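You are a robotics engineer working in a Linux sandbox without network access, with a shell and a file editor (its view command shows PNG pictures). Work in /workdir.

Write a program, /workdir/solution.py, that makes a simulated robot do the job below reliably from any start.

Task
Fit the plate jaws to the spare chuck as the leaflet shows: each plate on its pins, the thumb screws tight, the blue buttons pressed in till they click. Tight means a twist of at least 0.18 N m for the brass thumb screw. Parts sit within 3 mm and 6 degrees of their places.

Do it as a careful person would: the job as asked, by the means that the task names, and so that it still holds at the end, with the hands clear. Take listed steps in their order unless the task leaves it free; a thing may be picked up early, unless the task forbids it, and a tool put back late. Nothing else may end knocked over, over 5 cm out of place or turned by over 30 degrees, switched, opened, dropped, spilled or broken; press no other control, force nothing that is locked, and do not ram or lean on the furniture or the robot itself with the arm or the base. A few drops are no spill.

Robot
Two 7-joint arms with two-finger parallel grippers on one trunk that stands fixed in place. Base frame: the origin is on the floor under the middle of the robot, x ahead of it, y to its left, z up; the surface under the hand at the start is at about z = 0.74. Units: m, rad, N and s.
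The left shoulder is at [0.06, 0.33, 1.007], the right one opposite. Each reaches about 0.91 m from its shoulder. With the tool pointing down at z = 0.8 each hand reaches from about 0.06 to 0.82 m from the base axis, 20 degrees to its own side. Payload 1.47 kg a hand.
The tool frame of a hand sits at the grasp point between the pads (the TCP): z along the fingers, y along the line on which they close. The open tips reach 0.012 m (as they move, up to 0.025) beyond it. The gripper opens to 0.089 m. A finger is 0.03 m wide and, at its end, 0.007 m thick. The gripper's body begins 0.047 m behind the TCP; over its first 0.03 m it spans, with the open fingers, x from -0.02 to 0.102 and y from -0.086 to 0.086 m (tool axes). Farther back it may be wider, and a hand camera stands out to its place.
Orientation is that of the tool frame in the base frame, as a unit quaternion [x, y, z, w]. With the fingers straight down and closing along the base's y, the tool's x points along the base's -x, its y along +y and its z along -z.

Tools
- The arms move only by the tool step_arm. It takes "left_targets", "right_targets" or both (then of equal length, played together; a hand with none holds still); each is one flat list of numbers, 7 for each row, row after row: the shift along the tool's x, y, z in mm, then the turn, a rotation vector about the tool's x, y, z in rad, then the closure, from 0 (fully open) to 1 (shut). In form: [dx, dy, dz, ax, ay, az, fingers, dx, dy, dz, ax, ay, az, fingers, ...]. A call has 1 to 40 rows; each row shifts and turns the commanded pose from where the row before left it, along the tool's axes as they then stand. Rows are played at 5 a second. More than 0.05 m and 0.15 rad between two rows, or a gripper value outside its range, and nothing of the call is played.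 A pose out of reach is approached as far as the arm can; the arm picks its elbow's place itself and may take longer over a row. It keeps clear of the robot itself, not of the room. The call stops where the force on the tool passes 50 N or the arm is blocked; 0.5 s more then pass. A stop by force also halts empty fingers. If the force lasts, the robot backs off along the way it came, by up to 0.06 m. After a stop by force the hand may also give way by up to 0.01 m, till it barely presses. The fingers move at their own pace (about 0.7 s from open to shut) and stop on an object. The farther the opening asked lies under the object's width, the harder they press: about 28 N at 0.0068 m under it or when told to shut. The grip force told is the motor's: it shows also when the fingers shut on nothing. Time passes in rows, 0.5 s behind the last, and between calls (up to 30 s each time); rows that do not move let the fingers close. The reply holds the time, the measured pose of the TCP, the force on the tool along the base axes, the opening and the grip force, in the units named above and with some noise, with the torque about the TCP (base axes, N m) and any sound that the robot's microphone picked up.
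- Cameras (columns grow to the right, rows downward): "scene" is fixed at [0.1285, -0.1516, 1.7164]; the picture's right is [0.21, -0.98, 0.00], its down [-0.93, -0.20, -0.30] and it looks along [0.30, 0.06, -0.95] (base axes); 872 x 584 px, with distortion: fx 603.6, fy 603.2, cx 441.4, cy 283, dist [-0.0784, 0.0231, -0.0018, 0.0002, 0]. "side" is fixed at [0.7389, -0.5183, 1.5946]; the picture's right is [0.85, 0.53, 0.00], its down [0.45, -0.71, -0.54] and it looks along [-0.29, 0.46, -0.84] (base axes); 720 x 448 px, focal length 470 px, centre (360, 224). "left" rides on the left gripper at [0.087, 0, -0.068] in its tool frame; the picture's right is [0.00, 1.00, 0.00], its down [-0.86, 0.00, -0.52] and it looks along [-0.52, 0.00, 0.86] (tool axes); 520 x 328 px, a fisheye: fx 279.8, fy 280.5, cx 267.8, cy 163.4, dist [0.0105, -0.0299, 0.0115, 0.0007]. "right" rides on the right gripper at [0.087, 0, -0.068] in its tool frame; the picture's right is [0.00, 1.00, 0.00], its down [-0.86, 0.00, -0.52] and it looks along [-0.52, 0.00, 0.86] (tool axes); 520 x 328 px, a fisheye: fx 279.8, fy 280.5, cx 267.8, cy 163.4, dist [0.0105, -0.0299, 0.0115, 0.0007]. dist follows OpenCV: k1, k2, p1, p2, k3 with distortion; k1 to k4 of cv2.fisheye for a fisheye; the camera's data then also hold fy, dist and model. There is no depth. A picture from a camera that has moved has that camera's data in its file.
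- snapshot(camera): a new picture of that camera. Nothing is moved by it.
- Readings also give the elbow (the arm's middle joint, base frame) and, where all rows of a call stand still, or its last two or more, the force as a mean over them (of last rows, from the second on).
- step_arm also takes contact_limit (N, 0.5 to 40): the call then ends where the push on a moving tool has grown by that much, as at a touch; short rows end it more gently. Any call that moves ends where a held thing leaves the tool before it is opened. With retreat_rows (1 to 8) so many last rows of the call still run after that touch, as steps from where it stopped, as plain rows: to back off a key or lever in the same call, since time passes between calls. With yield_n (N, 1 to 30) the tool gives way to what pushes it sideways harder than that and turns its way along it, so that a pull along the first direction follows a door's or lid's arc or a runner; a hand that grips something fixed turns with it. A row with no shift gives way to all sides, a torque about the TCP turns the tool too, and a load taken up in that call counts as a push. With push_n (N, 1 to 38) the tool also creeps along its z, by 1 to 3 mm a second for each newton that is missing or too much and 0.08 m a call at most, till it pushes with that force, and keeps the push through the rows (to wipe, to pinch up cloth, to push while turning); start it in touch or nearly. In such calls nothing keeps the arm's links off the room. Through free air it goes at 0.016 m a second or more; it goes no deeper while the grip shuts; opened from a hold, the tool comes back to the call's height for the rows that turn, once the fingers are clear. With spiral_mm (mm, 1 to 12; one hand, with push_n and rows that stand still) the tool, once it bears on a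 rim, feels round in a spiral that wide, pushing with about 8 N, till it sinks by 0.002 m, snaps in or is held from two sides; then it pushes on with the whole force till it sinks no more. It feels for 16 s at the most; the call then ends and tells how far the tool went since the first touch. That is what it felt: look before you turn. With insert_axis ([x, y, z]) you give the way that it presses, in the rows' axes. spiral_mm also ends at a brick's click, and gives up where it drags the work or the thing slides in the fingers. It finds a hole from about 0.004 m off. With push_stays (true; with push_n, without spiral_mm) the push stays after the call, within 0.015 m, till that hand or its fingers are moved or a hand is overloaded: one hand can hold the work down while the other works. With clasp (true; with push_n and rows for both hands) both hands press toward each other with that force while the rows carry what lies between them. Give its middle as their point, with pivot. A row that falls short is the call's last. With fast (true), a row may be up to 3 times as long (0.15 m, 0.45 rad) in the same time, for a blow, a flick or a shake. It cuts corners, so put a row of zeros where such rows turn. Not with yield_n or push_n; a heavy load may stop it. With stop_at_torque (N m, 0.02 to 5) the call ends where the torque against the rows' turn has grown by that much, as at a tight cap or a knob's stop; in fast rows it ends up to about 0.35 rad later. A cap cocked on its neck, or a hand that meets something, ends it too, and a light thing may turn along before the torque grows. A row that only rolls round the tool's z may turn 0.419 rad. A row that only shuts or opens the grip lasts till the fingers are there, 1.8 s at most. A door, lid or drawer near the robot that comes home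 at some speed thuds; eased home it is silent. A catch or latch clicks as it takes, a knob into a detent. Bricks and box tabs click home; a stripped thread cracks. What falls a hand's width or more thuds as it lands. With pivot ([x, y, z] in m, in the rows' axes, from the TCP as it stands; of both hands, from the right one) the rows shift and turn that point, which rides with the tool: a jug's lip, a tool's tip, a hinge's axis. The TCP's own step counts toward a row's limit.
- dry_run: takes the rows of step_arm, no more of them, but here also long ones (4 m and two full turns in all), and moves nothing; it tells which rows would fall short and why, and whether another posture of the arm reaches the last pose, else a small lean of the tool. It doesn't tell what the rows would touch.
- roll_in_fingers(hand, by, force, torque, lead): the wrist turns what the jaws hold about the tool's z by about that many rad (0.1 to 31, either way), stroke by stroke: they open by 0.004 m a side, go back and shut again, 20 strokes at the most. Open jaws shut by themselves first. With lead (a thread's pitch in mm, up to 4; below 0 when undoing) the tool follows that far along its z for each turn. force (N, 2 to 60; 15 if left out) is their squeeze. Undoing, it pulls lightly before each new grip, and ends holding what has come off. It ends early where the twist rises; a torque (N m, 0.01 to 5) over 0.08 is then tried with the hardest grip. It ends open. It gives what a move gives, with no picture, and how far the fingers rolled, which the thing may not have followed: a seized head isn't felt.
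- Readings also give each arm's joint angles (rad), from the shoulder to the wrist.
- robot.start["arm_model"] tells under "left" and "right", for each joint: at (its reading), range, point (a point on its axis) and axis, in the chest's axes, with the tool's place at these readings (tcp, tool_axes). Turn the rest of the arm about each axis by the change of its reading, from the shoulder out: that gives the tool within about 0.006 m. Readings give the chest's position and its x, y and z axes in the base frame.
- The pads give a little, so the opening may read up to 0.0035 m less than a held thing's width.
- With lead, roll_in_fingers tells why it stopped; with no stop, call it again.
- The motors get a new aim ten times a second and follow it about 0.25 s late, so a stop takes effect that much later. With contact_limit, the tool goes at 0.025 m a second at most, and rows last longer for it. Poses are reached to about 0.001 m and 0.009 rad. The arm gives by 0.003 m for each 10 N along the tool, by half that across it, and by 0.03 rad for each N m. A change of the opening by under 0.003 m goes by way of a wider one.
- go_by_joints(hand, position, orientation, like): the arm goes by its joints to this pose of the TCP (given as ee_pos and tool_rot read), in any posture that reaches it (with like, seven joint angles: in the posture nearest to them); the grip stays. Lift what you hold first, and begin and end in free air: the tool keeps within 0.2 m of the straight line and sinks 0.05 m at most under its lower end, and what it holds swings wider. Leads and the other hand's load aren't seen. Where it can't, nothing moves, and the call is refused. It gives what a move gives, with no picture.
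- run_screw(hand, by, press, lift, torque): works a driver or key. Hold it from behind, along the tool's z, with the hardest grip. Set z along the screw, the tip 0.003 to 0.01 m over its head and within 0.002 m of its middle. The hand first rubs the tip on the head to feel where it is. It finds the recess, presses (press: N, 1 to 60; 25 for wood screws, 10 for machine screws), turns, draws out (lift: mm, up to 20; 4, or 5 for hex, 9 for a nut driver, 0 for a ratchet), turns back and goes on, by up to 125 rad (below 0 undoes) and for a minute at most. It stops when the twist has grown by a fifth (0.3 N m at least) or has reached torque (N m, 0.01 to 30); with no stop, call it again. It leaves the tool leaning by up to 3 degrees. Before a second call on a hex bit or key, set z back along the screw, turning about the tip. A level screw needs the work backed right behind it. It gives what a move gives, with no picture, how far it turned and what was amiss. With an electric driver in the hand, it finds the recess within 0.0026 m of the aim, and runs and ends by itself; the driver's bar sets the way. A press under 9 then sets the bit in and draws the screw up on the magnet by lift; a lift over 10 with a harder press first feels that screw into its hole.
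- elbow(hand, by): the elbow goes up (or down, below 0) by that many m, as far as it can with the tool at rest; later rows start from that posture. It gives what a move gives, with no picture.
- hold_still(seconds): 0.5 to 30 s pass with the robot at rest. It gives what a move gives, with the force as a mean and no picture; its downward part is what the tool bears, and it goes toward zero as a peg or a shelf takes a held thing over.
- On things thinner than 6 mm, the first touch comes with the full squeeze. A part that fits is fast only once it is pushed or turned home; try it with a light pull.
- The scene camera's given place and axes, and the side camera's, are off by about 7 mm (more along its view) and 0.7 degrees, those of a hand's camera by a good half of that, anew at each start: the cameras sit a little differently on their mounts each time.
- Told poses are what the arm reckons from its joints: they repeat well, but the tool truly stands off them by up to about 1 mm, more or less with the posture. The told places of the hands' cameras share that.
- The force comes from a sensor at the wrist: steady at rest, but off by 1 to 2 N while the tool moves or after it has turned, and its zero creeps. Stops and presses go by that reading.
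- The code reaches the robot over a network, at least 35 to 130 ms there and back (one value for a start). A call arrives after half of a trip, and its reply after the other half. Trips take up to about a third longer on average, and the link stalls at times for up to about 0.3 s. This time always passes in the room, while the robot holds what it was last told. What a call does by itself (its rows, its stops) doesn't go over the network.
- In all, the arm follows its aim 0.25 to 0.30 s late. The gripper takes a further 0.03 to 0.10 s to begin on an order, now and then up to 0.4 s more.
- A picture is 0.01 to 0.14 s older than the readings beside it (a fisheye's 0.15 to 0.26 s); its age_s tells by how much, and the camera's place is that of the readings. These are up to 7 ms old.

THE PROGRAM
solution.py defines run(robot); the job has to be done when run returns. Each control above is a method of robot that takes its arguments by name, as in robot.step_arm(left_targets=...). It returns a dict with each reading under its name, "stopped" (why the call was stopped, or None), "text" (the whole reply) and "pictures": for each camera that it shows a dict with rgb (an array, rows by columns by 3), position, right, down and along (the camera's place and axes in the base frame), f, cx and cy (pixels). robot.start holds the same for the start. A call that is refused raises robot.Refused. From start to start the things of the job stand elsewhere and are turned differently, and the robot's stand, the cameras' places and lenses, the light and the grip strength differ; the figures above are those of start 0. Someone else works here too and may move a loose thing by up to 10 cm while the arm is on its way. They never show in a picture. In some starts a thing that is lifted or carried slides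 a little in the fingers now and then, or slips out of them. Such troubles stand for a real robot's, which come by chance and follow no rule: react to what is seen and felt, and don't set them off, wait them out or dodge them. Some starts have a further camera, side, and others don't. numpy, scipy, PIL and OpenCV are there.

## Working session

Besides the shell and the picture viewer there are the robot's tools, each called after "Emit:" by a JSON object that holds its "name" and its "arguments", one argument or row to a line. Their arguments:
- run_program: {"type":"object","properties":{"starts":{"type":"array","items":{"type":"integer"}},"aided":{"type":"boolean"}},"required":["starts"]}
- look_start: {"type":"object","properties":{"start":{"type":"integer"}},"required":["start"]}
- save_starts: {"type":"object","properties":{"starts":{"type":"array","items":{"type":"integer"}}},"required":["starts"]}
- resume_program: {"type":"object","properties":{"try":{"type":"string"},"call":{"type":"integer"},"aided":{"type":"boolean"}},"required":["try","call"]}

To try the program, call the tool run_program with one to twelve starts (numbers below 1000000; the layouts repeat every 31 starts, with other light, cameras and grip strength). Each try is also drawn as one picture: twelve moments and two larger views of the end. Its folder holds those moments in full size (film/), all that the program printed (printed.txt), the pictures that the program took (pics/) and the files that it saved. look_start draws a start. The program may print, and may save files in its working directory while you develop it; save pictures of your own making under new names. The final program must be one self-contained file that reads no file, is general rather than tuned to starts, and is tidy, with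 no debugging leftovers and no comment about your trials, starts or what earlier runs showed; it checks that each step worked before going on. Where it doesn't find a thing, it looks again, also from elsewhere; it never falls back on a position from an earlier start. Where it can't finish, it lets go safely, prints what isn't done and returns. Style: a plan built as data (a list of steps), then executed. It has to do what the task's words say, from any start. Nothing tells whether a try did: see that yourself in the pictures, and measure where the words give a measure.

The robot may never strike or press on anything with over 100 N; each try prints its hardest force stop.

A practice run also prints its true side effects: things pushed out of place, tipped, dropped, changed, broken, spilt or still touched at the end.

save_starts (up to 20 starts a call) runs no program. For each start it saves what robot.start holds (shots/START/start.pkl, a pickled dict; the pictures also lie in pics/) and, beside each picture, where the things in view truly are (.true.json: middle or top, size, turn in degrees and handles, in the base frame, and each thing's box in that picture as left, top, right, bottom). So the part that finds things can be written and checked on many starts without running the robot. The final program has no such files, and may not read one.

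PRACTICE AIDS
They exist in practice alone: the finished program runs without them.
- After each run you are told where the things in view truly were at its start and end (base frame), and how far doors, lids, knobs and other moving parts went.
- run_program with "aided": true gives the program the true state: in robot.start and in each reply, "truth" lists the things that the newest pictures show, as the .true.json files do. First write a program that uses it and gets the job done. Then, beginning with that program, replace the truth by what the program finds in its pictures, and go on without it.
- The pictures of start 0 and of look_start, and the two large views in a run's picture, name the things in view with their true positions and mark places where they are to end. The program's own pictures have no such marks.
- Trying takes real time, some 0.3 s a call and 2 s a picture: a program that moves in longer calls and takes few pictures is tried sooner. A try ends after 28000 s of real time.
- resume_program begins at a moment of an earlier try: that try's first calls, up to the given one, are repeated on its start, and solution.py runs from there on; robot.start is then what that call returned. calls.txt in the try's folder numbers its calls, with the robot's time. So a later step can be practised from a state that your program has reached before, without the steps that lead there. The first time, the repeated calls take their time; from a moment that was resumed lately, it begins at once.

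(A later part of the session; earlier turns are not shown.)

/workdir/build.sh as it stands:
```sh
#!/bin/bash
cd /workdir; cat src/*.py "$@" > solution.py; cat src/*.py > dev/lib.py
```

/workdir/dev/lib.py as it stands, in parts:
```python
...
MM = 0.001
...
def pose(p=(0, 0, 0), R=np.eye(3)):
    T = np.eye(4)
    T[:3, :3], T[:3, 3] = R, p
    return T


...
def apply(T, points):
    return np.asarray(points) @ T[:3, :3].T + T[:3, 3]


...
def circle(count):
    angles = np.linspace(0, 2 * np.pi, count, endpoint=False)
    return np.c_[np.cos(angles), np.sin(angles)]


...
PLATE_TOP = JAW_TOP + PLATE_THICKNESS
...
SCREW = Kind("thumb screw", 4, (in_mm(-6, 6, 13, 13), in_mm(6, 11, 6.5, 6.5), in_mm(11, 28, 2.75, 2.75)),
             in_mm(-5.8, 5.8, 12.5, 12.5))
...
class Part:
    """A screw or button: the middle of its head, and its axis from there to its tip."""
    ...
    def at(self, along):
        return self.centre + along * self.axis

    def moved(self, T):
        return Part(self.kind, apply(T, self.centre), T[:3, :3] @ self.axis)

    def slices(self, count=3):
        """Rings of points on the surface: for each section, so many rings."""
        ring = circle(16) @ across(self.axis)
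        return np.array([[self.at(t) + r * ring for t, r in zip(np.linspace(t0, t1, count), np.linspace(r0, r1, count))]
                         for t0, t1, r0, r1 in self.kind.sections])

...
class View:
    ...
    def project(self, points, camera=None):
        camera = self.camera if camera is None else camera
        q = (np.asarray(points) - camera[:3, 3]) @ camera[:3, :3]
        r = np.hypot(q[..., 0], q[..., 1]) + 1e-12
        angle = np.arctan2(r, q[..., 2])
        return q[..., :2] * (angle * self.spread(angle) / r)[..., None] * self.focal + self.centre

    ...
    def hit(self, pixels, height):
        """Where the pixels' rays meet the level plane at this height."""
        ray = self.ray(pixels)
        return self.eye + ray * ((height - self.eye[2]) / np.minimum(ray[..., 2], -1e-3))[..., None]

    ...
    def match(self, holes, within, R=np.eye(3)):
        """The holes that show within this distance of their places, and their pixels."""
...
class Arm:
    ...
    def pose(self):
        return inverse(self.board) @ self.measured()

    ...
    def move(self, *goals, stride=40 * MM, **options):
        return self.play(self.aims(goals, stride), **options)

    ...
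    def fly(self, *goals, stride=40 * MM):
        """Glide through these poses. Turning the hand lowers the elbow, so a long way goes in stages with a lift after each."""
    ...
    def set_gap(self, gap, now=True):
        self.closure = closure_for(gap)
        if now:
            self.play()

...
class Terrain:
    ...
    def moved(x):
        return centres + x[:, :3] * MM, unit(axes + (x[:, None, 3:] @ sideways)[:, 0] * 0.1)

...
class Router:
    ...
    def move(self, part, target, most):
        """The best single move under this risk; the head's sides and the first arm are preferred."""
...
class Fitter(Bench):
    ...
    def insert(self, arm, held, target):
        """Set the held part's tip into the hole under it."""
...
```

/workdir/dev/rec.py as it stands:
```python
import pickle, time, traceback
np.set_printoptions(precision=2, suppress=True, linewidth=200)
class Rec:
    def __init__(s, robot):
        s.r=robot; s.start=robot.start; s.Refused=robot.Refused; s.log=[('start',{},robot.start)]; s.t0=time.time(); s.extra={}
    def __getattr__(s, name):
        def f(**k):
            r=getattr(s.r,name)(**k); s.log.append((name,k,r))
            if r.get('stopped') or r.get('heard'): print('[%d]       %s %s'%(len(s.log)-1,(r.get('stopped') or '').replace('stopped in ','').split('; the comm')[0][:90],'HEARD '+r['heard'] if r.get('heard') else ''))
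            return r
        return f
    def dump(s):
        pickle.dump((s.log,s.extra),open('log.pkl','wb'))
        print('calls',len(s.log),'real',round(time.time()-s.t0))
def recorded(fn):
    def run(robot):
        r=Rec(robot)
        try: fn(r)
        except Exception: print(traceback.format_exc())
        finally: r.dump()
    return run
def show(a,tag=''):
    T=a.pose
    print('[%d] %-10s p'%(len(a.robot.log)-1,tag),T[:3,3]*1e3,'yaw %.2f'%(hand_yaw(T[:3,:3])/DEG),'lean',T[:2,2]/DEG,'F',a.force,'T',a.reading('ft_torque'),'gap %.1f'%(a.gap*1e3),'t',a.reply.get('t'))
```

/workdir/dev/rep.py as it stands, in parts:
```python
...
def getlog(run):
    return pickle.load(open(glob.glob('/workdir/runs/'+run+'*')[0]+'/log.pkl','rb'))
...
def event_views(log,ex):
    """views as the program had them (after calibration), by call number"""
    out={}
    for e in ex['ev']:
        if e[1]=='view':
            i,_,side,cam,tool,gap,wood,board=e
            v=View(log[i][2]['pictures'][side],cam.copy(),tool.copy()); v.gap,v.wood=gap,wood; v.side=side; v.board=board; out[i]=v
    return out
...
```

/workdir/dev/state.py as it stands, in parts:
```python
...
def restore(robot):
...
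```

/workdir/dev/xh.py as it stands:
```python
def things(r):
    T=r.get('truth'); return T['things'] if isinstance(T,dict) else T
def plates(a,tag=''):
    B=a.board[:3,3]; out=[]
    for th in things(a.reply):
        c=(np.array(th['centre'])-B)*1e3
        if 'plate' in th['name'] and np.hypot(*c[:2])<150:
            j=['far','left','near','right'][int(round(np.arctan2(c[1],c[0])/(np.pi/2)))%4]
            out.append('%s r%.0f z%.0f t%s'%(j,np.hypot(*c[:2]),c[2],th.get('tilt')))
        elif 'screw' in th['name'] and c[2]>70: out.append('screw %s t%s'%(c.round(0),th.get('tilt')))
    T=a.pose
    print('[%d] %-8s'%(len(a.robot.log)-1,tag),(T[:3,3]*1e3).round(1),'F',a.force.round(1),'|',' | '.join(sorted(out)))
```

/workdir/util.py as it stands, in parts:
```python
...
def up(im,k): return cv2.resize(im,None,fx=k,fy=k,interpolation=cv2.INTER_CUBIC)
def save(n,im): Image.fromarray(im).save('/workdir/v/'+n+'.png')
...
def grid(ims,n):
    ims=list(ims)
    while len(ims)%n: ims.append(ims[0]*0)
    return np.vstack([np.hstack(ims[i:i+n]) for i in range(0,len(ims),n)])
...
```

Emit:
{"name": "resume_program", "arguments": {
  "try": "029_start5",
  "call": 134,
  "aided": true
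}}

```text
start 5: the program ran to its end; ended at 286 s after 44 calls; force stops 0; side effects: none; picture: runs/032_start5/film.png
truly, at the start (base frame, m): aluminium jaw plate middle [0.423, 0.123, 0.765], turned -90.0 degrees; aluminium jaw plate middle [0.571, 0.123, 0.765], turned -90.0 degrees; aluminium jaw plate middle [0.423, 0.03, 0.765], turned -90.0 degrees; aluminium jaw plate middle [0.571, 0.03, 0.765], turned -90.0 degrees; brass thumb screw middle [0.526, -0.212, 0.769], turned -77.0 degrees; brass thumb screw middle [0.576, -0.39, 0.769], turned 94.0 degrees; brass thumb screw middle [0.614, -0.189, 0.769], turned -93.0 degrees; brass thumb screw middle [0.507, -0.387, 0.769], turned -82.0 degrees; blue rubber button middle [0.329, -0.124, 0.753], turned 170.0 degrees; blue rubber button middle [0.333, -0.179, 0.753], turned -113.0 degrees; blue rubber button middle [0.37, -0.116, 0.765], turned 75.0 degrees; blue rubber button middle [0.61, -0.055, 0.765], turned -47.0 degrees; blue rubber button middle [0.327, -0.051, 0.753], turned 36.0 degrees; blue rubber button middle [0.578, -0.139, 0.765], turned 150.0 degrees; blue rubber button middle [0.623, -0.109, 0.765], turned -16.0 degrees; blue rubber button middle [0.38, -0.197, 0.765], turned 68.0 degrees
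truly, at the end (base frame, m): aluminium jaw plate middle [0.486, -0.225, 0.77], turned 94.0 degrees; aluminium jaw plate middle [0.592, -0.096, 0.766], turned -132.0 degrees; aluminium jaw plate middle [0.487, -0.048, 0.817], turned 89.0 degrees; aluminium jaw plate middle [0.419, -0.114, 0.817], turned 179.0 degrees; brass thumb screw middle [0.545, -0.265, 0.774], turned -20.0 degrees; brass thumb screw middle [0.576, -0.39, 0.769], turned 94.0 degrees; brass thumb screw middle [0.614, -0.189, 0.769], turned -93.0 degrees; brass thumb screw middle [0.507, -0.387, 0.769], turned -82.0 degrees; blue rubber button middle [0.329, -0.124, 0.753], turned 170.0 degrees; blue rubber button middle [0.333, -0.179, 0.753], turned -113.0 degrees; blue rubber button middle [0.37, -0.116, 0.765], turned 75.0 degrees; blue rubber button middle [0.627, -0.055, 0.761], turned -86.0 degrees; blue rubber button middle [0.327, -0.051, 0.753], turned 36.0 degrees; blue rubber button middle [0.385, -0.355, 0.77], turned 150.0 degrees; blue rubber button middle [0.62, -0.084, 0.761], turned 17.0 degrees; blue rubber button middle [0.38, -0.197, 0.765], turned 68.0 degrees
77 t0
[24] -8.8     [94.3  1.2 96.7] F [-0.2  0.3 -0. ] | far r109 z26 t160 | left r68 z77 t0 | near r65 z77 t0 | right r66 z77 t0
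[25] off      [ 94.2   0.8 120.7] F [-0.5  0.2  0.2] | far r109 z26 t160 | left r68 z77 t0 | near r65 z77 t0 | right r66 z77 t0
[27] rim      [ -0.2 -93.9 108.2] F [ 0.   0.2 -2.4] | far r109 z26 t160 | left r68 z77 t0 | near r65 z77 t0 | right r66 z77 t0
[28] 0.5      [  0.2 -94.  106.1] F [ 0.1  0.2 -2.2] | far r109 z26 t160 | left r68 z77 t0 | near r65 z77 t0 | right r109 z30 t149
[29]   up     [  0.3 -94.1 110. ] F [-0.3  0.1 -2.1] | far r109 z26 t160 | left r68 z77 t0 | near r65 z77 t0 | right r109 z30 t149
[30] -0.2     [  0.4 -94.1 105.6] F [-0.2 -0.  -2. ] | far r109 z26 t160 | left r68 z77 t0 | near r65 z77 t0 | right r109 z30 t149
[31]   up     [  0.1 -94.  109.6] F [ 0.   0.2 -2.4] | far r109 z26 t160 | left r68 z77 t0 | near r65 z77 t0 | right r109 z30 t149
[32] -0.9     [  0.5 -94.1 104.6] F [ 0.2  0.4 -2.3] | far r109 z26 t160 | left r68 z77 t0 | near r65 z77 t0 | right r109 z30 t149
[33]   up     [ -0.1 -94.  109.8] F [-0.1  0.1 -2.1] | far r109 z26 t160 | left r68 z77 t0 | near r65 z77 t0 | right r109 z30 t149
[34] -1.6     [ -0.2 -94.  104.2] F [-0.5 -0.  -1.9] | far r109 z26 t160 | left r68 z77 t0 | near r65 z77 t0 | right r109 z30 t149
[35]   up     [  0.1 -94.1 109.4] F [-0.3  0.2 -2.1] | far r109 z26 t160 | left r68 z77 t0 | near r65 z77 t0 | right r109 z30 t149
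[36] -2.3     [  0.4 -94.6 103.6] F [-0.3  0.1 -2. ] | far r109 z26 t160 | left r68 z77 t0 | near r65 z77 t0 | right r109 z30 t149
[37]   up     [  0.2 -94.4 109.7] F [ 0.1  0.1 -2. ] | far r109 z26 t160 | left r68 z77 t0 | near r65 z77 t0 | right r109 z30 t149
[38] -3.0     [  0.7 -93.5 102.7] F [ 0.1  0.2 -2.1] | far r109 z26 t160 | left r68 z77 t0 | near r65 z77 t0 | right r109 z30 t149
[39]   up     [  0.5 -93.9 109.5] F [-0.2 -0.2 -2.5] | far r109 z26 t160 | left r68 z77 t0 | near r65 z77 t0 | right r109 z30 t149
[40] -3.7     [  0.7 -94.2 102.2] F [-0.1  0.1 -1.7] | far r109 z26 t160 | left r68 z77 t0 | near r65 z77 t0 | right r109 z30 t149
[41]   up     [  0.2 -93.8 109.8] F [-0.2  0.1 -2.1] | far r109 z26 t160 | left r68 z77 t0 | near r65 z77 t0 | right r109 z30 t149
[42] -4.4     [  0.4 -94.2 101.5] F [ 0.   0.2 -2.1] | far r109 z26 t160 | left r68 z77 t0 | near r65 z77 t0 | right r109 z30 t149
[43]   up     [  0.2 -93.8 110.2] F [-0.2  0.2 -2.2] | far r109 z26 t160 | left r68 z77 t0 | near r65 z77 t0 | right r109 z30 t149
calls 44 real 88
```

```bash
cd /workdir; head -16 runs/032_start5/printed.txt | cut -c1-160; cat dev/pics.py | head -30
```

```text
[3] over     [ 49.7   0.7 108.4] F [ 0.1 -0.4 -0.1] | far r68 z77 t0 | left r68 z77 t0 | near r66 z77 t0 | right r66 z77 t0
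[4]       row 3 (left hand): the force on the tool changed by as much as was asked 
[4] touch    [ 50.    0.5 107. ] F [-0.3  0.3  0.3] | far r69 z77 t0 | left r68 z77 t0 | near r66 z77 t0 | right r66 z77 t0
[5] pushed   [ 51.5  -0.8 106.8] F [-14.4  13.3  36.3] | far r69 z77 t0 | left r68 z77 t0 | near r65 z77 t0 | right r66 z77 t0
[7] off      [ 49.9   0.2 121.3] F [-0.2 -0.1  0.2] | far r70 z77 t10 | left r68 z77 t0 | near r65 z77 t0 | right r66 z77 t0
[9] rim      [ 94.3   0.8 108.1] F [-0.   0.3 -0. ] | far r70 z77 t10 | left r68 z77 t0 | near r65 z77 t0 | right r66 z77 t0
[10] 1.0      [ 94.4   0.8 106.9] F [-0.2  0.1 -0.1] | far r70 z77 t10 | left r68 z77 t0 | near r65 z77 t0 | right r66 z77 t0
[11] 0.3      [ 94.3   0.9 105.8] F [-0.2 -0.1 -0. ] | far r70 z77 t10 | left r68 z77 t0 | near r65 z77 t0 | right r66 z77 t0
[12] -0.4     [ 94.2   0.9 104.6] F [-0.2 -0.  -0.1] | far r70 z77 t10 | left r68 z77 t0 | near r65 z77 t0 | right r66 z77 t0
[13] -1.1     [ 94.2   0.8 104.7] F [-0.3 -0.  -0. ] | far r70 z77 t10 | left r68 z77 t0 | near r65 z77 t0 | right r66 z77 t0
[14] -1.8     [ 94.2   1.2 103.8] F [-0.1  0.1 -0. ] | far r70 z77 t10 | left r68 z77 t0 | near r65 z77 t0 | right r66 z77 t0
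[15] -2.5     [ 94.3   0.9 102.9] F [-0.   0.   0.1] | far r70 z77 t11 | left r68 z77 t0 | near r65 z77 t0 | right r66 z77 t0
[16] -3.2     [ 94.4   0.9 103. ] F [-0.4  0.1 -0. ] | far r70 z77 t11 | left r68 z77 t0 | near r65 z77 t0 | right r66 z77 t0
[17] -3.9     [ 94.6   0.8 101.8] F [ 0.1 -0.1  0.4] | far r70 z77 t13 | left r68 z77 t0 | near r65 z77 t0 | right r66 z77 t0
[18] -4.6     [ 94.5   0.8 101. ] F [-0.   0.1 -0. ] | far r70 z76 t15 | left r68 z77 t0 | near r65 z77 t0 | right r66 z77 t0
[19] -5.3     [ 94.5   0.8 101. ] F [-0.3  0.2  0.1] | far r70 z76 t15 | left r68 z77 t0 | near r65 z77 t0 | right r66 z77 t0
import sys; sys.path[:0]=['dev','.']
from util import *
def getlog(run): return pickle.load(open(f'/workdir/runs/{run}/log.pkl','rb'))
if __name__=='__main__':
    import glob
    run=glob.glob('/workdir/runs/'+sys.argv[1]+'*')[0].split('/')[-1]
    log,extra=getlog(run)
    want=[int(x) for x in sys.argv[3:]]
    ims=[]
    for i,(n,k,r) in enumerate(log):
        if n=='snapshot' and (not want or i in want):
            im=np.array(list(r['pictures'].values())[0]['rgb']).copy()
            if im.shape[:2]!=(328,520): im=cv2.resize(im,(520,328))
            cv2.putText(im,str(i),(4,16),0,0.6,(255,255,0),2); ims.append(im)
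    n=int(sys.argv[2]); g=grid(ims,n)
    if n==1 and len(ims)<=2: g=up(g,2)
    save('a',g); print(len(ims))
```

```bash
cd /workdir; cat > dev/t23.py <<'E'
import sys; sys.path.insert(0,'dev')
from rep import *
ims=[]
for run,calls in (('029_start5',[142]),('029_start11',[155,169]),('029_start1/../029_start1',[186,200]),('029_start14',[159,173,187]),('029_start38',[198])):
    log,ex=getlog(run); V=event_views(log,ex)
    for c in calls:
        v=V[c]; e=[e for e in ex['ev'] if e[0]==c and e[1]=='in_hand'][0]
        held=Part(SCREW,e[3][1],e[3][2]).moved(v.tool)
        p=v.project(held.at(0.018)).astype(int)
        im=v.rgb[max(p[1]-50,0):p[1]+50,p[0]-50:p[0]+50]; im=up(np.ascontiguousarray(im),4); im=cv2.resize(im,(400,400))
        for q in held.slices()[-1,-1][::2]:
            u=(v.project(q)-[p[0]-50,max(p[1]-50,0)]+0.5)*4; cv2.circle(im,tuple(u.astype(int)),1,(255,0,0),-1)
        cv2.putText(im,'%s %d'%(run[-2:],c),(4,16),0,0.6,(255,255,0),2); ims.append(im)
save('a',grid(ims,3))
E
python dev/t23.py
```

```text
(no output)
```

View /workdir/v/a.png

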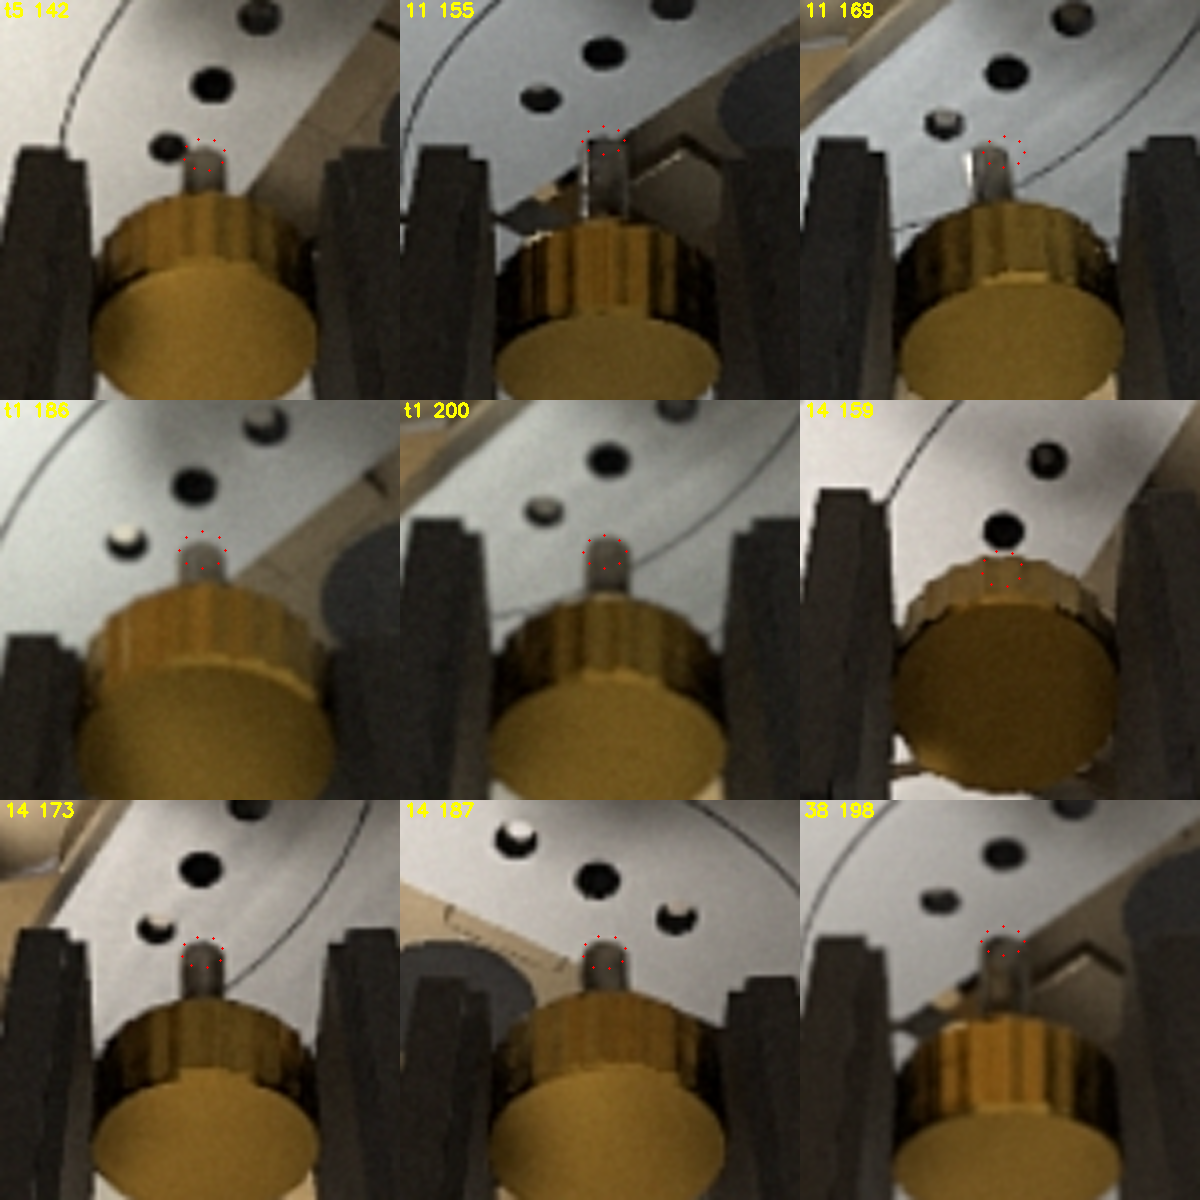

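```bash
cd /workdir; python - <<'E'
import sys; sys.path.insert(0,'dev')
from rep import *
log,ex=getlog('029_start5'); V=event_views(log,ex); v=V[142]
e=[e for e in ex['ev'] if e[0]==142 and e[1]=='in_hand'][0]
hole=np.array([[0,0.0537,PLATE_TOP,0.00308]]); k,p=v.match(hole,0.004); m=v.hit(p[0],PLATE_TOP)
print(e[3],m)
open('dev/x3.py','w').write('''
@recorded
def run(robot):
    L,a=restore(robot); a.closure=1.0
    held=Part(SCREW,np.array(%r),np.array(%r)); mouth=np.array(%r)
    R=a.pose[:3,:3]; tip=held.at(SCREW.tip)
    def at(dx,dy,z): return pose(mouth+np.array([dx,dy,z])*MM-R@tip,R)
    def off(): return (apply(a.pose,tip)-mouth)*1e3
    for dx,dy in [(0,0),(0.8,0),(-0.8,0),(0,-0.8),(1.3,0),(-1.3,0),(0,-1.3),(0.9,-0.9),(-0.9,-0.9),(0,-1.8),(1.8,0),(-1.8,0),(0,0.6),(0,1.0),(0,1.4),(0.9,0.9),(-0.9,0.9),(0,1.9)]:
        a.fly(at(dx,dy,2.5),stride=5*MM); o=off()
        a.move(at(dx,dy,-3.5),stride=1*MM,contact_limit=2); o2=off()
        plates(a,'%%s %%s -> %%s %%s'%%((dx,dy),o.round(1),o2.round(1),'IN' if o2[2]<-2 else 'miss'))
        if o2[2]<-2: a.move(at(0,-1,-3),stride=1*MM); a.move(at(0,-1,2.5),stride=1.5*MM)
    a.fly(at(0,0,2.5),stride=5*MM); a.move(at(0,0,-7),stride=1*MM,contact_limit=2); plates(a,'deep')
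    a.set_gap(0.034); plates(a,'let go'); a.fly(at(0,0,40)); plates(a,'up')
'''%(e[3][1].tolist(),e[3][2].tolist(),m.tolist()))
E
./build.sh dev/rec.py dev/state.py dev/xh.py dev/x3.py
```

```text
('thumb screw', array([-0.01,  0.  ,  0.02]), array([0.02, 0.  , 1.  ])) [0.   0.05 0.08]
```

Emit:
{"name": "resume_program", "arguments": {
  "try": "029_start5",
  "call": 143,
  "aided": true
}}

```text
start 5: the program ran to its end; ended at 338 s after 60 calls; force stops 0; side effects: none; picture: runs/033_start5/film.png
truly, at the start (base frame, m): aluminium jaw plate middle [0.423, 0.123, 0.765], turned -90.0 degrees; aluminium jaw plate middle [0.571, 0.123, 0.765], turned -90.0 degrees; aluminium jaw plate middle [0.423, 0.03, 0.765], turned -90.0 degrees; aluminium jaw plate middle [0.571, 0.03, 0.765], turned -90.0 degrees; brass thumb screw middle [0.526, -0.212, 0.769], turned -77.0 degrees; brass thumb screw middle [0.576, -0.39, 0.769], turned 94.0 degrees; brass thumb screw middle [0.614, -0.189, 0.769], turned -93.0 degrees; brass thumb screw middle [0.507, -0.387, 0.769], turned -82.0 degrees; blue rubber button middle [0.329, -0.124, 0.753], turned 170.0 degrees; blue rubber button middle [0.333, -0.179, 0.753], turned -113.0 degrees; blue rubber button middle [0.37, -0.116, 0.765], turned 75.0 degrees; blue rubber button middle [0.61, -0.055, 0.765], turned -47.0 degrees; blue rubber button middle [0.327, -0.051, 0.753], turned 36.0 degrees; blue rubber button middle [0.578, -0.139, 0.765], turned 150.0 degrees; blue rubber button middle [0.623, -0.109, 0.765], turned -16.0 degrees; blue rubber button middle [0.38, -0.197, 0.765], turned 68.0 degrees
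truly, at the end (base frame, m): aluminium jaw plate middle [0.485, -0.182, 0.817], turned -90.0 degrees; aluminium jaw plate middle [0.552, -0.115, 0.817], turned 0.0 degrees; aluminium jaw plate middle [0.485, -0.048, 0.817], turned 90.0 degrees; aluminium jaw plate middle [0.418, -0.115, 0.817], turned -180.0 degrees; brass thumb screw middle [0.545, -0.265, 0.774], turned -20.0 degrees; brass thumb screw middle [0.576, -0.39, 0.769], turned 94.0 degrees; brass thumb screw middle [0.485, -0.061, 0.828], turned -65.0 degrees; brass thumb screw middle [0.507, -0.387, 0.769], turned -82.0 degrees; blue rubber button middle [0.329, -0.124, 0.753], turned 170.0 degrees; blue rubber button middle [0.333, -0.179, 0.753], turned -113.0 degrees; blue rubber button middle [0.37, -0.116, 0.765], turned 75.0 degrees; blue rubber button middle [0.61, -0.055, 0.765], turned -47.0 degrees; blue rubber button middle [0.327, -0.051, 0.753], turned 36.0 degrees; blue rubber button middle [0.385, -0.355, 0.77], turned 150.0 degrees; blue rubber button middle [0.623, -0.109, 0.765], turned -16.0 degrees; blue rubber button middle [0.38, -0.197, 0.765], turned 68.0 degrees
2.   2.8] -> [-0.3 -1.6 -0.7] miss [  4.8  53.9 128.6] F [0.  0.1 0.2] | far r67 z77 t0 | left r66 z77 t0 | near r67 z77 t0 | right r68 z77 t0 | screw [ 1. 51. 99.] t1
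[32]       row 6 (right hand): the force on the tool changed by as much as was asked 
[32] (1.8, 0) [ 2.4 -0.5  1.9] -> [ 2.  -0.2 -0.8] miss [  6.9  55.6 128.5] F [0.2 0.  0.8] | far r67 z77 t0 | left r66 z77 t0 | near r67 z77 t0 | right r68 z77 t0 | screw [ 3. 52. 99.] t1
[34]       row 6 (right hand): the force on the tool changed by as much as was asked 
[34] (-1.8, 0) [-2.1  0.2  2.7] -> [-2.2  0.2 -0.8] miss [  3.1  55.7 128.5] F [ 0.2  0.2 -0.1] | far r67 z77 t0 | left r66 z77 t0 | near r67 z77 t0 | right r68 z77 t0 | screw [-1. 53. 99.] t2
[36] (0, 0.6) [0.1 0.2 2.2] -> [ 0.1  0.1 -3.8] IN [  5.2  55.9 125.5] F [ 0.3  0.2 -0.5] | far r67 z77 t0 | left r66 z77 t0 | near r67 z77 t0 | right r68 z77 t0 | screw [ 1. 53. 96.] t1
[40] (0, 1.0) [-0.   0.4  2.4] -> [ 0.2  0.1 -3.8] IN [  5.3  55.9 125.5] F [ 0.3 -0.3 -0.7] | far r67 z77 t0 | left r66 z77 t0 | near r67 z77 t0 | right r68 z77 t0 | screw [ 1. 53. 96.] t1
[44] (0, 1.4) [0.5 1.  2.2] -> [ 0.4  0.9 -3.8] IN [  5.5  56.6 125.5] F [ 0.   0.4 -0.8] | far r67 z77 t0 | left r67 z77 t9 | near r67 z77 t0 | right r68 z77 t0 | screw [ 1. 54. 96.] t1
[48]       row 6 (right hand): the force on the tool changed by as much as was asked 
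[48] (0.9, 0.9) [1.3 0.5 2.6] -> [ 1.   0.5 -1.3] miss [  6.1  56.1 128. ] F [-0.1 -0.3  0. ] | far r67 z77 t0 | left r66 z77 t0 | near r67 z77 t0 | right r68 z77 t0 | screw [ 2. 53. 98.] t1
[50]       row 7 (right hand): the force on the tool changed by as much as was asked 
[50] (-0.9, 0.9) [-0.3  0.8  2.4] -> [-0.6  0.7 -1.7] miss [  4.4  56.3 127.7] F [ 0.4 -0.4 -0.6] | far r67 z77 t0 | left r66 z77 t3 | near r67 z77 t0 | right r68 z77 t0 | screw [ 0. 53. 98.] t1
[52] (0, 1.9) [0.3 1.5 2.6] -> [ 0.3  1.8 -3.6] IN [  5.3  57.4 125.8] F [ 0.3 -0.  -0.6] | far r67 z77 t0 | left r67 z77 t12 | near r67 z77 t0 | right r68 z77 t0 | screw [ 1. 54. 96.] t1
[56] deep     [  4.7  55.8 122.3] F [ 0.4 -0.1 -0.8] | far r67 z77 t0 | left r66 z77 t0 | near r67 z77 t0 | right r68 z77 t0 | screw [ 0. 53. 92.] t1
[57] let go   [  4.8  55.8 122.4] F [-0.  -0.4 -0.3] | far r67 z77 t0 | left r66 z77 t0 | near r67 z77 t0 | right r68 z77 t0 | screw [ 0. 53. 88.] t0
[58] up       [  4.8  55.4 168.6] F [ 0.1 -0.1 -0.6] | far r67 z77 t0 | left r66 z77 t0 | near r67 z77 t0 | right r68 z77 t0 | screw [ 0. 53. 88.] t0
calls 59 real 131
```

```bash
cd /workdir; grep -v "row [0-9]" runs/033_start5/printed.txt | cut -c1-230
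```

```text
[2] (0, 0) [ 0.2 -0.1  2.3] -> [-0.2  0.4 -3.7] IN [  4.9  56.  125.6] F [-0.2  0.2 -0.8] | far r67 z77 t0 | left r66 z77 t0 | near r67 z77 t0 | right r68 z77 t0 | screw [ 1. 53. 96.] t1
[6] (0.8, 0) [ 0.1 -0.3  2. ] -> [ 0.9 -0.  -1.3] miss [  6.   55.6 128. ] F [-0.2 -0.  -1. ] | far r67 z77 t0 | left r66 z77 t0 | near r67 z77 t0 | right r68 z77 t0 | screw [ 1. 53. 98.] t1
[8] (-0.8, 0) [-1.3  0.6  2.4] -> [-0.6  0.2 -3.4] IN [  4.5  55.8 125.9] F [ 0.1 -0.  -0.4] | far r67 z77 t0 | left r66 z77 t0 | near r67 z77 t0 | right r68 z77 t0 | screw [ 0. 53. 96.] t1
[12] (0, -0.8) [-0.4 -0.8  2.6] -> [-0.3 -0.6 -3.7] IN [  4.8  55.  125.6] F [-0.2  0.5 -0.9] | far r67 z77 t0 | left r66 z77 t0 | near r67 z77 t0 | right r68 z77 t0 | screw [ 1. 52. 96.] t1
[16] (1.3, 0) [ 1.4 -0.3  2. ] -> [ 0.9 -0.1 -1.5] miss [  6.1  55.5 127.8] F [-0.1 -0.3 -0.4] | far r67 z77 t0 | left r66 z77 t0 | near r67 z77 t0 | right r68 z77 t0 | screw [ 2. 52. 98.] t1
[18] (-1.3, 0) [-0.9 -0.1  2.5] -> [-1.  -0.  -2.5] IN [  4.1  55.6 126.8] F [ 0.7  0.2 -0.4] | far r67 z77 t0 | left r66 z77 t0 | near r67 z77 t0 | right r68 z77 t0 | screw [ 0. 53. 97.] t1
[22] (0, -1.3) [ 0.3 -1.4  3.4] -> [ 0.2 -0.7 -2.5] IN [  5.3  54.8 126.8] F [-0.1  0.5 -0.5] | far r67 z77 t0 | left r66 z77 t0 | near r67 z77 t0 | right r68 z77 t0 | screw [ 1. 52. 97.] t1
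[26] (0.9, -0.9) [ 1.1 -0.4  3.3] -> [ 0.6 -0.4 -1.5] miss [  5.7  55.1 127.8] F [ 0.2  0.4 -1.2] | far r67 z77 t0 | left r66 z77 t0 | near r67 z77 t0 | right r68 z77 t0 | screw [ 1. 52. 98.] t1
[28] (-0.9, -0.9) [-0.2 -1.1  2.5] -> [-0.7 -1.1 -1.2] miss [  4.4  54.4 128.1] F [-0.1  0.9 -0.1] | far r67 z77 t0 | left r66 z77 t0 | near r67 z77 t0 | right r68 z77 t0 | screw [ 0. 51. 98.] t1
[30] (0, -1.8) [-0.1 -2.   2.8] -> [-0.3 -1.6 -0.7] miss [  4.8  53.9 128.6] F [0.  0.1 0.2] | far r67 z77 t0 | left r66 z77 t0 | near r67 z77 t0 | right r68 z77 t0 | screw [ 1. 51. 99.] t1
[32] (1.8, 0) [ 2.4 -0.5  1.9] -> [ 2.  -0.2 -0.8] miss [  6.9  55.6 128.5] F [0.2 0.  0.8] | far r67 z77 t0 | left r66 z77 t0 | near r67 z77 t0 | right r68 z77 t0 | screw [ 3. 52. 99.] t1
[34] (-1.8, 0) [-2.1  0.2  2.7] -> [-2.2  0.2 -0.8] miss [  3.1  55.7 128.5] F [ 0.2  0.2 -0.1] | far r67 z77 t0 | left r66 z77 t0 | near r67 z77 t0 | right r68 z77 t0 | screw [-1. 53. 99.] t2
[36] (0, 0.6) [0.1 0.2 2.2] -> [ 0.1  0.1 -3.8] IN [  5.2  55.9 125.5] F [ 0.3  0.2 -0.5] | far r67 z77 t0 | left r66 z77 t0 | near r67 z77 t0 | right r68 z77 t0 | screw [ 1. 53. 96.] t1
[40] (0, 1.0) [-0.   0.4  2.4] -> [ 0.2  0.1 -3.8] IN [  5.3  55.9 125.5] F [ 0.3 -0.3 -0.7] | far r67 z77 t0 | left r66 z77 t0 | near r67 z77 t0 | right r68 z77 t0 | screw [ 1. 53. 96.] t1
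[44] (0, 1.4) [0.5 1.  2.2] -> [ 0.4  0.9 -3.8] IN [  5.5  56.6 125.5] F [ 0.   0.4 -0.8] | far r67 z77 t0 | left r67 z77 t9 | near r67 z77 t0 | right r68 z77 t0 | screw [ 1. 54. 96.] t1
[48] (0.9, 0.9) [1.3 0.5 2.6] -> [ 1.   0.5 -1.3] miss [  6.1  56.1 128. ] F [-0.1 -0.3  0. ] | far r67 z77 t0 | left r66 z77 t0 | near r67 z77 t0 | right r68 z77 t0 | screw [ 2. 53. 98.] t1
[50] (-0.9, 0.9) [-0.3  0.8  2.4] -> [-0.6  0.7 -1.7] miss [  4.4  56.3 127.7] F [ 0.4 -0.4 -0.6] | far r67 z77 t0 | left r66 z77 t3 | near r67 z77 t0 | right r68 z77 t0 | screw [ 0. 53. 98.] t1
[52] (0, 1.9) [0.3 1.5 2.6] -> [ 0.3  1.8 -3.6] IN [  5.3  57.4 125.8] F [ 0.3 -0.  -0.6] | far r67 z77 t0 | left r67 z77 t12 | near r67 z77 t0 | right r68 z77 t0 | screw [ 1. 54. 96.] t1
[56] deep     [  4.7  55.8 122.3] F [ 0.4 -0.1 -0.8] | far r67 z77 t0 | left r66 z77 t0 | near r67 z77 t0 | right r68 z77 t0 | screw [ 0. 53. 92.] t1
[57] let go   [  4.8  55.8 122.4] F [-0.  -0.4 -0.3] | far r67 z77 t0 | left r66 z77 t0 | near r67 z77 t0 | right r68 z77 t0 | screw [ 0. 53. 88.] t0
[58] up       [  4.8  55.4 168.6] F [ 0.1 -0.1 -0.6] | far r67 z77 t0 | left r66 z77 t0 | near r67 z77 t0 | right r68 z77 t0 | screw [ 0. 53. 88.] t0
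calls 59 real 131
```

```bash
cd /workdir; grep -v "elbow \[.*->\|new bu\|new th" runs/029_start0/printed.txt | cut -c1-190 | head -150 | tail -148
```

```text
Done: find the board
[32]   stock: 15 views, 4 plates, 4 screws, 8 buttons, 8.0s
Done: find the plates, screws and buttons
[32]   carry bu[ -88.9 -303.2    9. ] lean 180 h 0 | right w20 risk 24.1 bend -160 x 0 d 0.5 yaw 90 tilt -20 roll 0 -> bu[  89.  -235.    47.8] lean 115 h 90 t 38.1
[36]     confirm bu ok share 0.79 shift [ 0.12 -0.52  0.05] ang 3.1
[37]     feel 5N left 1.5 F [-0.1  0.1 -0. ] gap 28.8
[38]     grasp gap 19.1 force 27.7 elbow [ 0.12 -0.4   1.29]
[39]     feel 10N left 0.8 F [-0.1  0.  -0.1] gap 19.1
[43]     feel 3N left 0.5 F [0.  0.1 0.1] gap 19.1
[52]   stock: 3 views, 4 plates, 4 screws, 8 buttons, 0.5s
[52]   carry bu[  89.6 -230.6   44. ] lean 82 h 89 | right w20 risk 14.2 bend 20 x -8 d 0.5 yaw 89 tilt 62 roll 0 -> bu[ -99.6 -239.1   36.8] lean 0 h -180 t 121.4
[56]     confirm bu ok share 0.99 shift [-0.2  -0.32 -0.03] ang 0.8
[57]     feel 5N left 1.0 F [-0.1  0.1 -0. ] gap 29.6
[58]     grasp gap 19.9 force 28.0 elbow [ 0.26 -0.47  1.18]
[59]     feel 10N left 0.3 F [-0.1 -0.1 -0.3] gap 19.9
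[62]     in hand share 0.74 shift [-0.41  0.35  0.67] ang 1.0 tip [-0.68  0.35  0.77]
[64]     feel 3N left 0.9 F [-0.1 -0.2 -0.2] gap 19.9
[67]     confirm bu ok share 0.97 shift [-0.61 -0.06  0.02] ang 5.6
[67]   carry th[  48.3 -304.1    7.1] lean 180 h 0 | right w26 risk 21.4 bend -170 x -4 d 2.0 yaw 90 tilt -9 roll 0 -> th[  89.  -235.    49.2] lean 115 h 90 t 151.4
[69]     confirm th ok share 0.73 shift [-0.25 -0.16 -0.17] ang 1.6
[70]     feel 5N left 0.3 F [-0.1  0.3  0.1] gap 35.7
[71]     grasp gap 25.6 force 28.2 elbow [ 0.21 -0.35  1.26]
[72]     feel 10N left 0.9 F [-0.1  0.1 -0.5] gap 25.6
[76]     feel 3N left 0.6 F [0.1 0.1 0.6] gap 25.6
[86]   stock: 3 views, 4 plates, 4 screws, 8 buttons, 0.5s
[86]   carry bu[-161.6  -87.3    8.7] lean 83 h 2 | right w20 risk 19.3 bend 90 x 4 d 3.5 yaw 2 tilt -6 roll 0 -> bu[-110.  -161.    35.6] lean 90 h 0 t 197.8
[88]     confirm bu ok share 0.79 shift [-0.23  0.11  0.04] ang 0.6
[89]     feel 5N left 1.2 F [-0.1  0.1 -0.1] gap 29.2
[90]     grasp gap 19.9 force 28.2 elbow [ 0.09 -0.32  1.3 ]
[91]     feel 10N left 0.4 F [ 0.   0.1 -0.1] gap 19.9
[93]     feel 3N left 0.6 F [ 0.2 -0.  -0.2] gap 19.9
[101]   stock: 3 views, 4 plates, 4 screws, 8 buttons, 0.6s
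[101]   carry bu[-109.3 -161.4   34.5] lean 81 h 1 | left w20 risk 14.4 bend 30 x -4 d -1.5 yaw 1 tilt 51 roll 0 -> bu[ -47.6 -135.1   36.8] lean 0 h -180 t 78.2
[105]     confirm bu ok share 0.93 shift [ 0.55  0.27 -0.03] ang 1.2
[106]     feel 5N left 0.6 F [ 0.   0.1 -0.2] gap 28.8
[107]     grasp gap 19.9 force 28.4 elbow [0.08 0.07 1.15]
[108]     feel 10N left 0.4 F [0.2 0.2 0.1] gap 19.9
stand awkward screws and buttons in the racks: the left arm falls short of a pose
[113]     feel 10N left 2.8 F [-0.1  0.3  0.1] gap 19.9
[116]     feel 4N left 1.0 F [ 0.1 -0.   0.2] gap 19.9
look again: the left arm falls short of a pose
[119]   carry bu[-162.6   -9.7    8.8] lean 83 h 0 | right w20 risk 18.9 bend 80 x 4 d 3.5 yaw 0 tilt 3 roll 0 -> bu[-110.  -161.    35.6] lean 90 h 0 t 236.5
[123]     confirm bu ok share 0.89 shift [-0.06  0.08  0.02] ang 1.0
[124]     feel 5N left 0.5 F [-0.1  0.1  0.2] gap 29.2
[125]     grasp gap 19.9 force 28.0 elbow [ 0.09 -0.3   1.3 ]
[126]     feel 10N left 1.4 F [-0.2  0.  -0.3] gap 19.9
[127]       row 12 (right hand): the held thing left the tool HEARD thud, thud, thud
stand awkward screws and buttons in the racks: the right arm was stopped in row 12 (right hand): the held thing left the tool; the commanded pose is now the measured one
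[136]   stock: 3 views, 4 plates, 4 screws, 7 buttons, 0.5s
[145]   stock: 7 views, 4 plates, 4 screws, 7 buttons, 1.3s
[163]   stock: 15 views, 4 plates, 4 screws, 7 buttons, 3.5s
look again: the left arm falls short of a pose
[176]   carry bu[-110.7 -162.1   34.7] lean 83 h 1 | left w20 risk 14.1 bend -60 x -12 d 2.0 yaw -178 tilt -23 roll 0 -> bu[ -47.6 -135.1   36.8] lean 0 h -180 t 376.4
stand awkward screws and buttons in the racks: the left arm falls short of a pose
[184]     chuck NOT LOCATED
[184]   inspect True
look again: the left arm falls short of a pose
[187]   carry bu[-110.7 -162.1   34.7] lean 83 h 1 | left w20 risk 14.1 bend -60 x -12 d 2.0 yaw -178 tilt -23 roll 0 -> bu[ -47.6 -135.1   36.8] lean 0 h -180 t 390.0
stand awkward screws and buttons in the racks: the left arm falls short of a pose
[196]     chuck NOT LOCATED
[196]   inspect True
look again: the left arm falls short of a pose
[199]   carry bu[-110.7 -162.1   34.7] lean 83 h 1 | left w20 risk 14.1 bend -60 x -12 d 2.0 yaw -178 tilt -23 roll 0 -> bu[ -47.6 -135.1   36.8] lean 0 h -180 t 405.8
stand awkward screws and buttons in the racks: the left arm falls short of a pose
[208]     chuck [-0.15  0.16] yaw 0.06
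[208]   inspect True
look again: the left arm falls short of a pose
[211]   carry bu[-110.7 -162.1   34.7] lean 83 h 1 | left w20 risk 14.1 bend -60 x -12 d 2.0 yaw -178 tilt -23 roll 0 -> bu[ -47.6 -135.1   36.8] lean 0 h -180 t 421.4
stand awkward screws and buttons in the racks: the left arm falls short of a pose
[220]     chuck [-0.2  -0.09] yaw 0.05
[220]   inspect True
look again: the left arm falls short of a pose
[223]   carry bu[-110.7 -162.1   34.7] lean 83 h 1 | left w20 risk 14.1 bend -60 x -12 d 2.0 yaw -178 tilt -23 roll 0 -> bu[ -47.6 -135.1   36.8] lean 0 h -180 t 437.3
stand awkward screws and buttons in the racks: the left arm falls short of a pose
[231]     chuck NOT LOCATED
[231]   inspect True
look again: the left arm falls short of a pose
[234]   carry bu[-110.7 -162.1   34.7] lean 83 h 1 | left w20 risk 14.1 bend -60 x -12 d 2.0 yaw -178 tilt -23 roll 0 -> bu[ -47.6 -135.1   36.8] lean 0 h -180 t 451.7
stand awkward screws and buttons in the racks: the left arm falls short of a pose
[243]     chuck NOT LOCATED
[243]   inspect True
look again: the left arm falls short of a pose
[246]   carry bu[-110.7 -162.1   34.7] lean 83 h 1 | left w20 risk 14.1 bend -60 x -12 d 2.0 yaw -178 tilt -23 roll 0 -> bu[ -47.6 -135.1   36.8] lean 0 h -180 t 468.1
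stand awkward screws and buttons in the racks: the left arm falls short of a pose
[254]     chuck [0.22 0.27] yaw 0.05
[254]   inspect True
look again: the left arm falls short of a pose
[257]   carry bu[-110.7 -162.1   34.7] lean 83 h 1 | left w20 risk 14.1 bend -60 x -12 d 2.0 yaw -178 tilt -23 roll 0 -> bu[ -47.6 -135.1   36.8] lean 0 h -180 t 482.8
stand awkward screws and buttons in the racks: the left arm falls short of a pose
[266]     chuck NOT LOCATED
[266]   inspect True
look again: the left arm falls short of a pose
[269]   carry bu[-110.7 -162.1   34.7] lean 83 h 1 | left w20 risk 14.1 bend -60 x -12 d 2.0 yaw -178 tilt -23 roll 0 -> bu[ -47.6 -135.1   36.8] lean 0 h -180 t 499.3
stand awkward screws and buttons in the racks: the left arm falls short of a pose
[278]     chuck NOT LOCATED
[278]   inspect True
look again: the left arm falls short of a pose
[281]   carry bu[-110.7 -162.1   34.7] lean 83 h 1 | left w20 risk 14.1 bend -60 x -12 d 2.0 yaw -178 tilt -23 roll 0 -> bu[ -47.6 -135.1   36.8] lean 0 h -180 t 515.7
stand awkward screws and buttons in the racks: the left arm falls short of a pose
[290]     chuck NOT LOCATED
[290]   inspect True
look again: the left arm falls short of a pose
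Not done:
  stand awkward screws and buttons in the racks
  set a plate on the pins of the left jaw
  set a plate on the pins of the right jaw
  set a plate on the pins of the far jaw
  set a plate on the pins of the near jaw
  set a thumb screw into the left plate
  set a thumb screw into the right plate
  set a thumb screw into the far plate
  set a thumb screw into the near plate
  run down the thumb screw of the left plate
  run down the thumb screw of the right plate
  run down the thumb screw of the far plate
  run down the thumb screw of the near plate
  tighten the thumb screw of the left plate
  tighten the thumb screw of the right plate
  tighten the thumb screw of the far plate
  tighten the thumb screw of the near plate
  press button 1 into the far plate
  press button 2 into the far plate
  press button 1 into the right plate
  press button 2 into the right plate
  press button 1 into the left plate
  press button 2 into the left plate
  press button 1 into the near plate
  press button 2 into the near plate
  look the work over
  take the hands clear
sim t 539.8 cpu 57
calls 297 real 780
```

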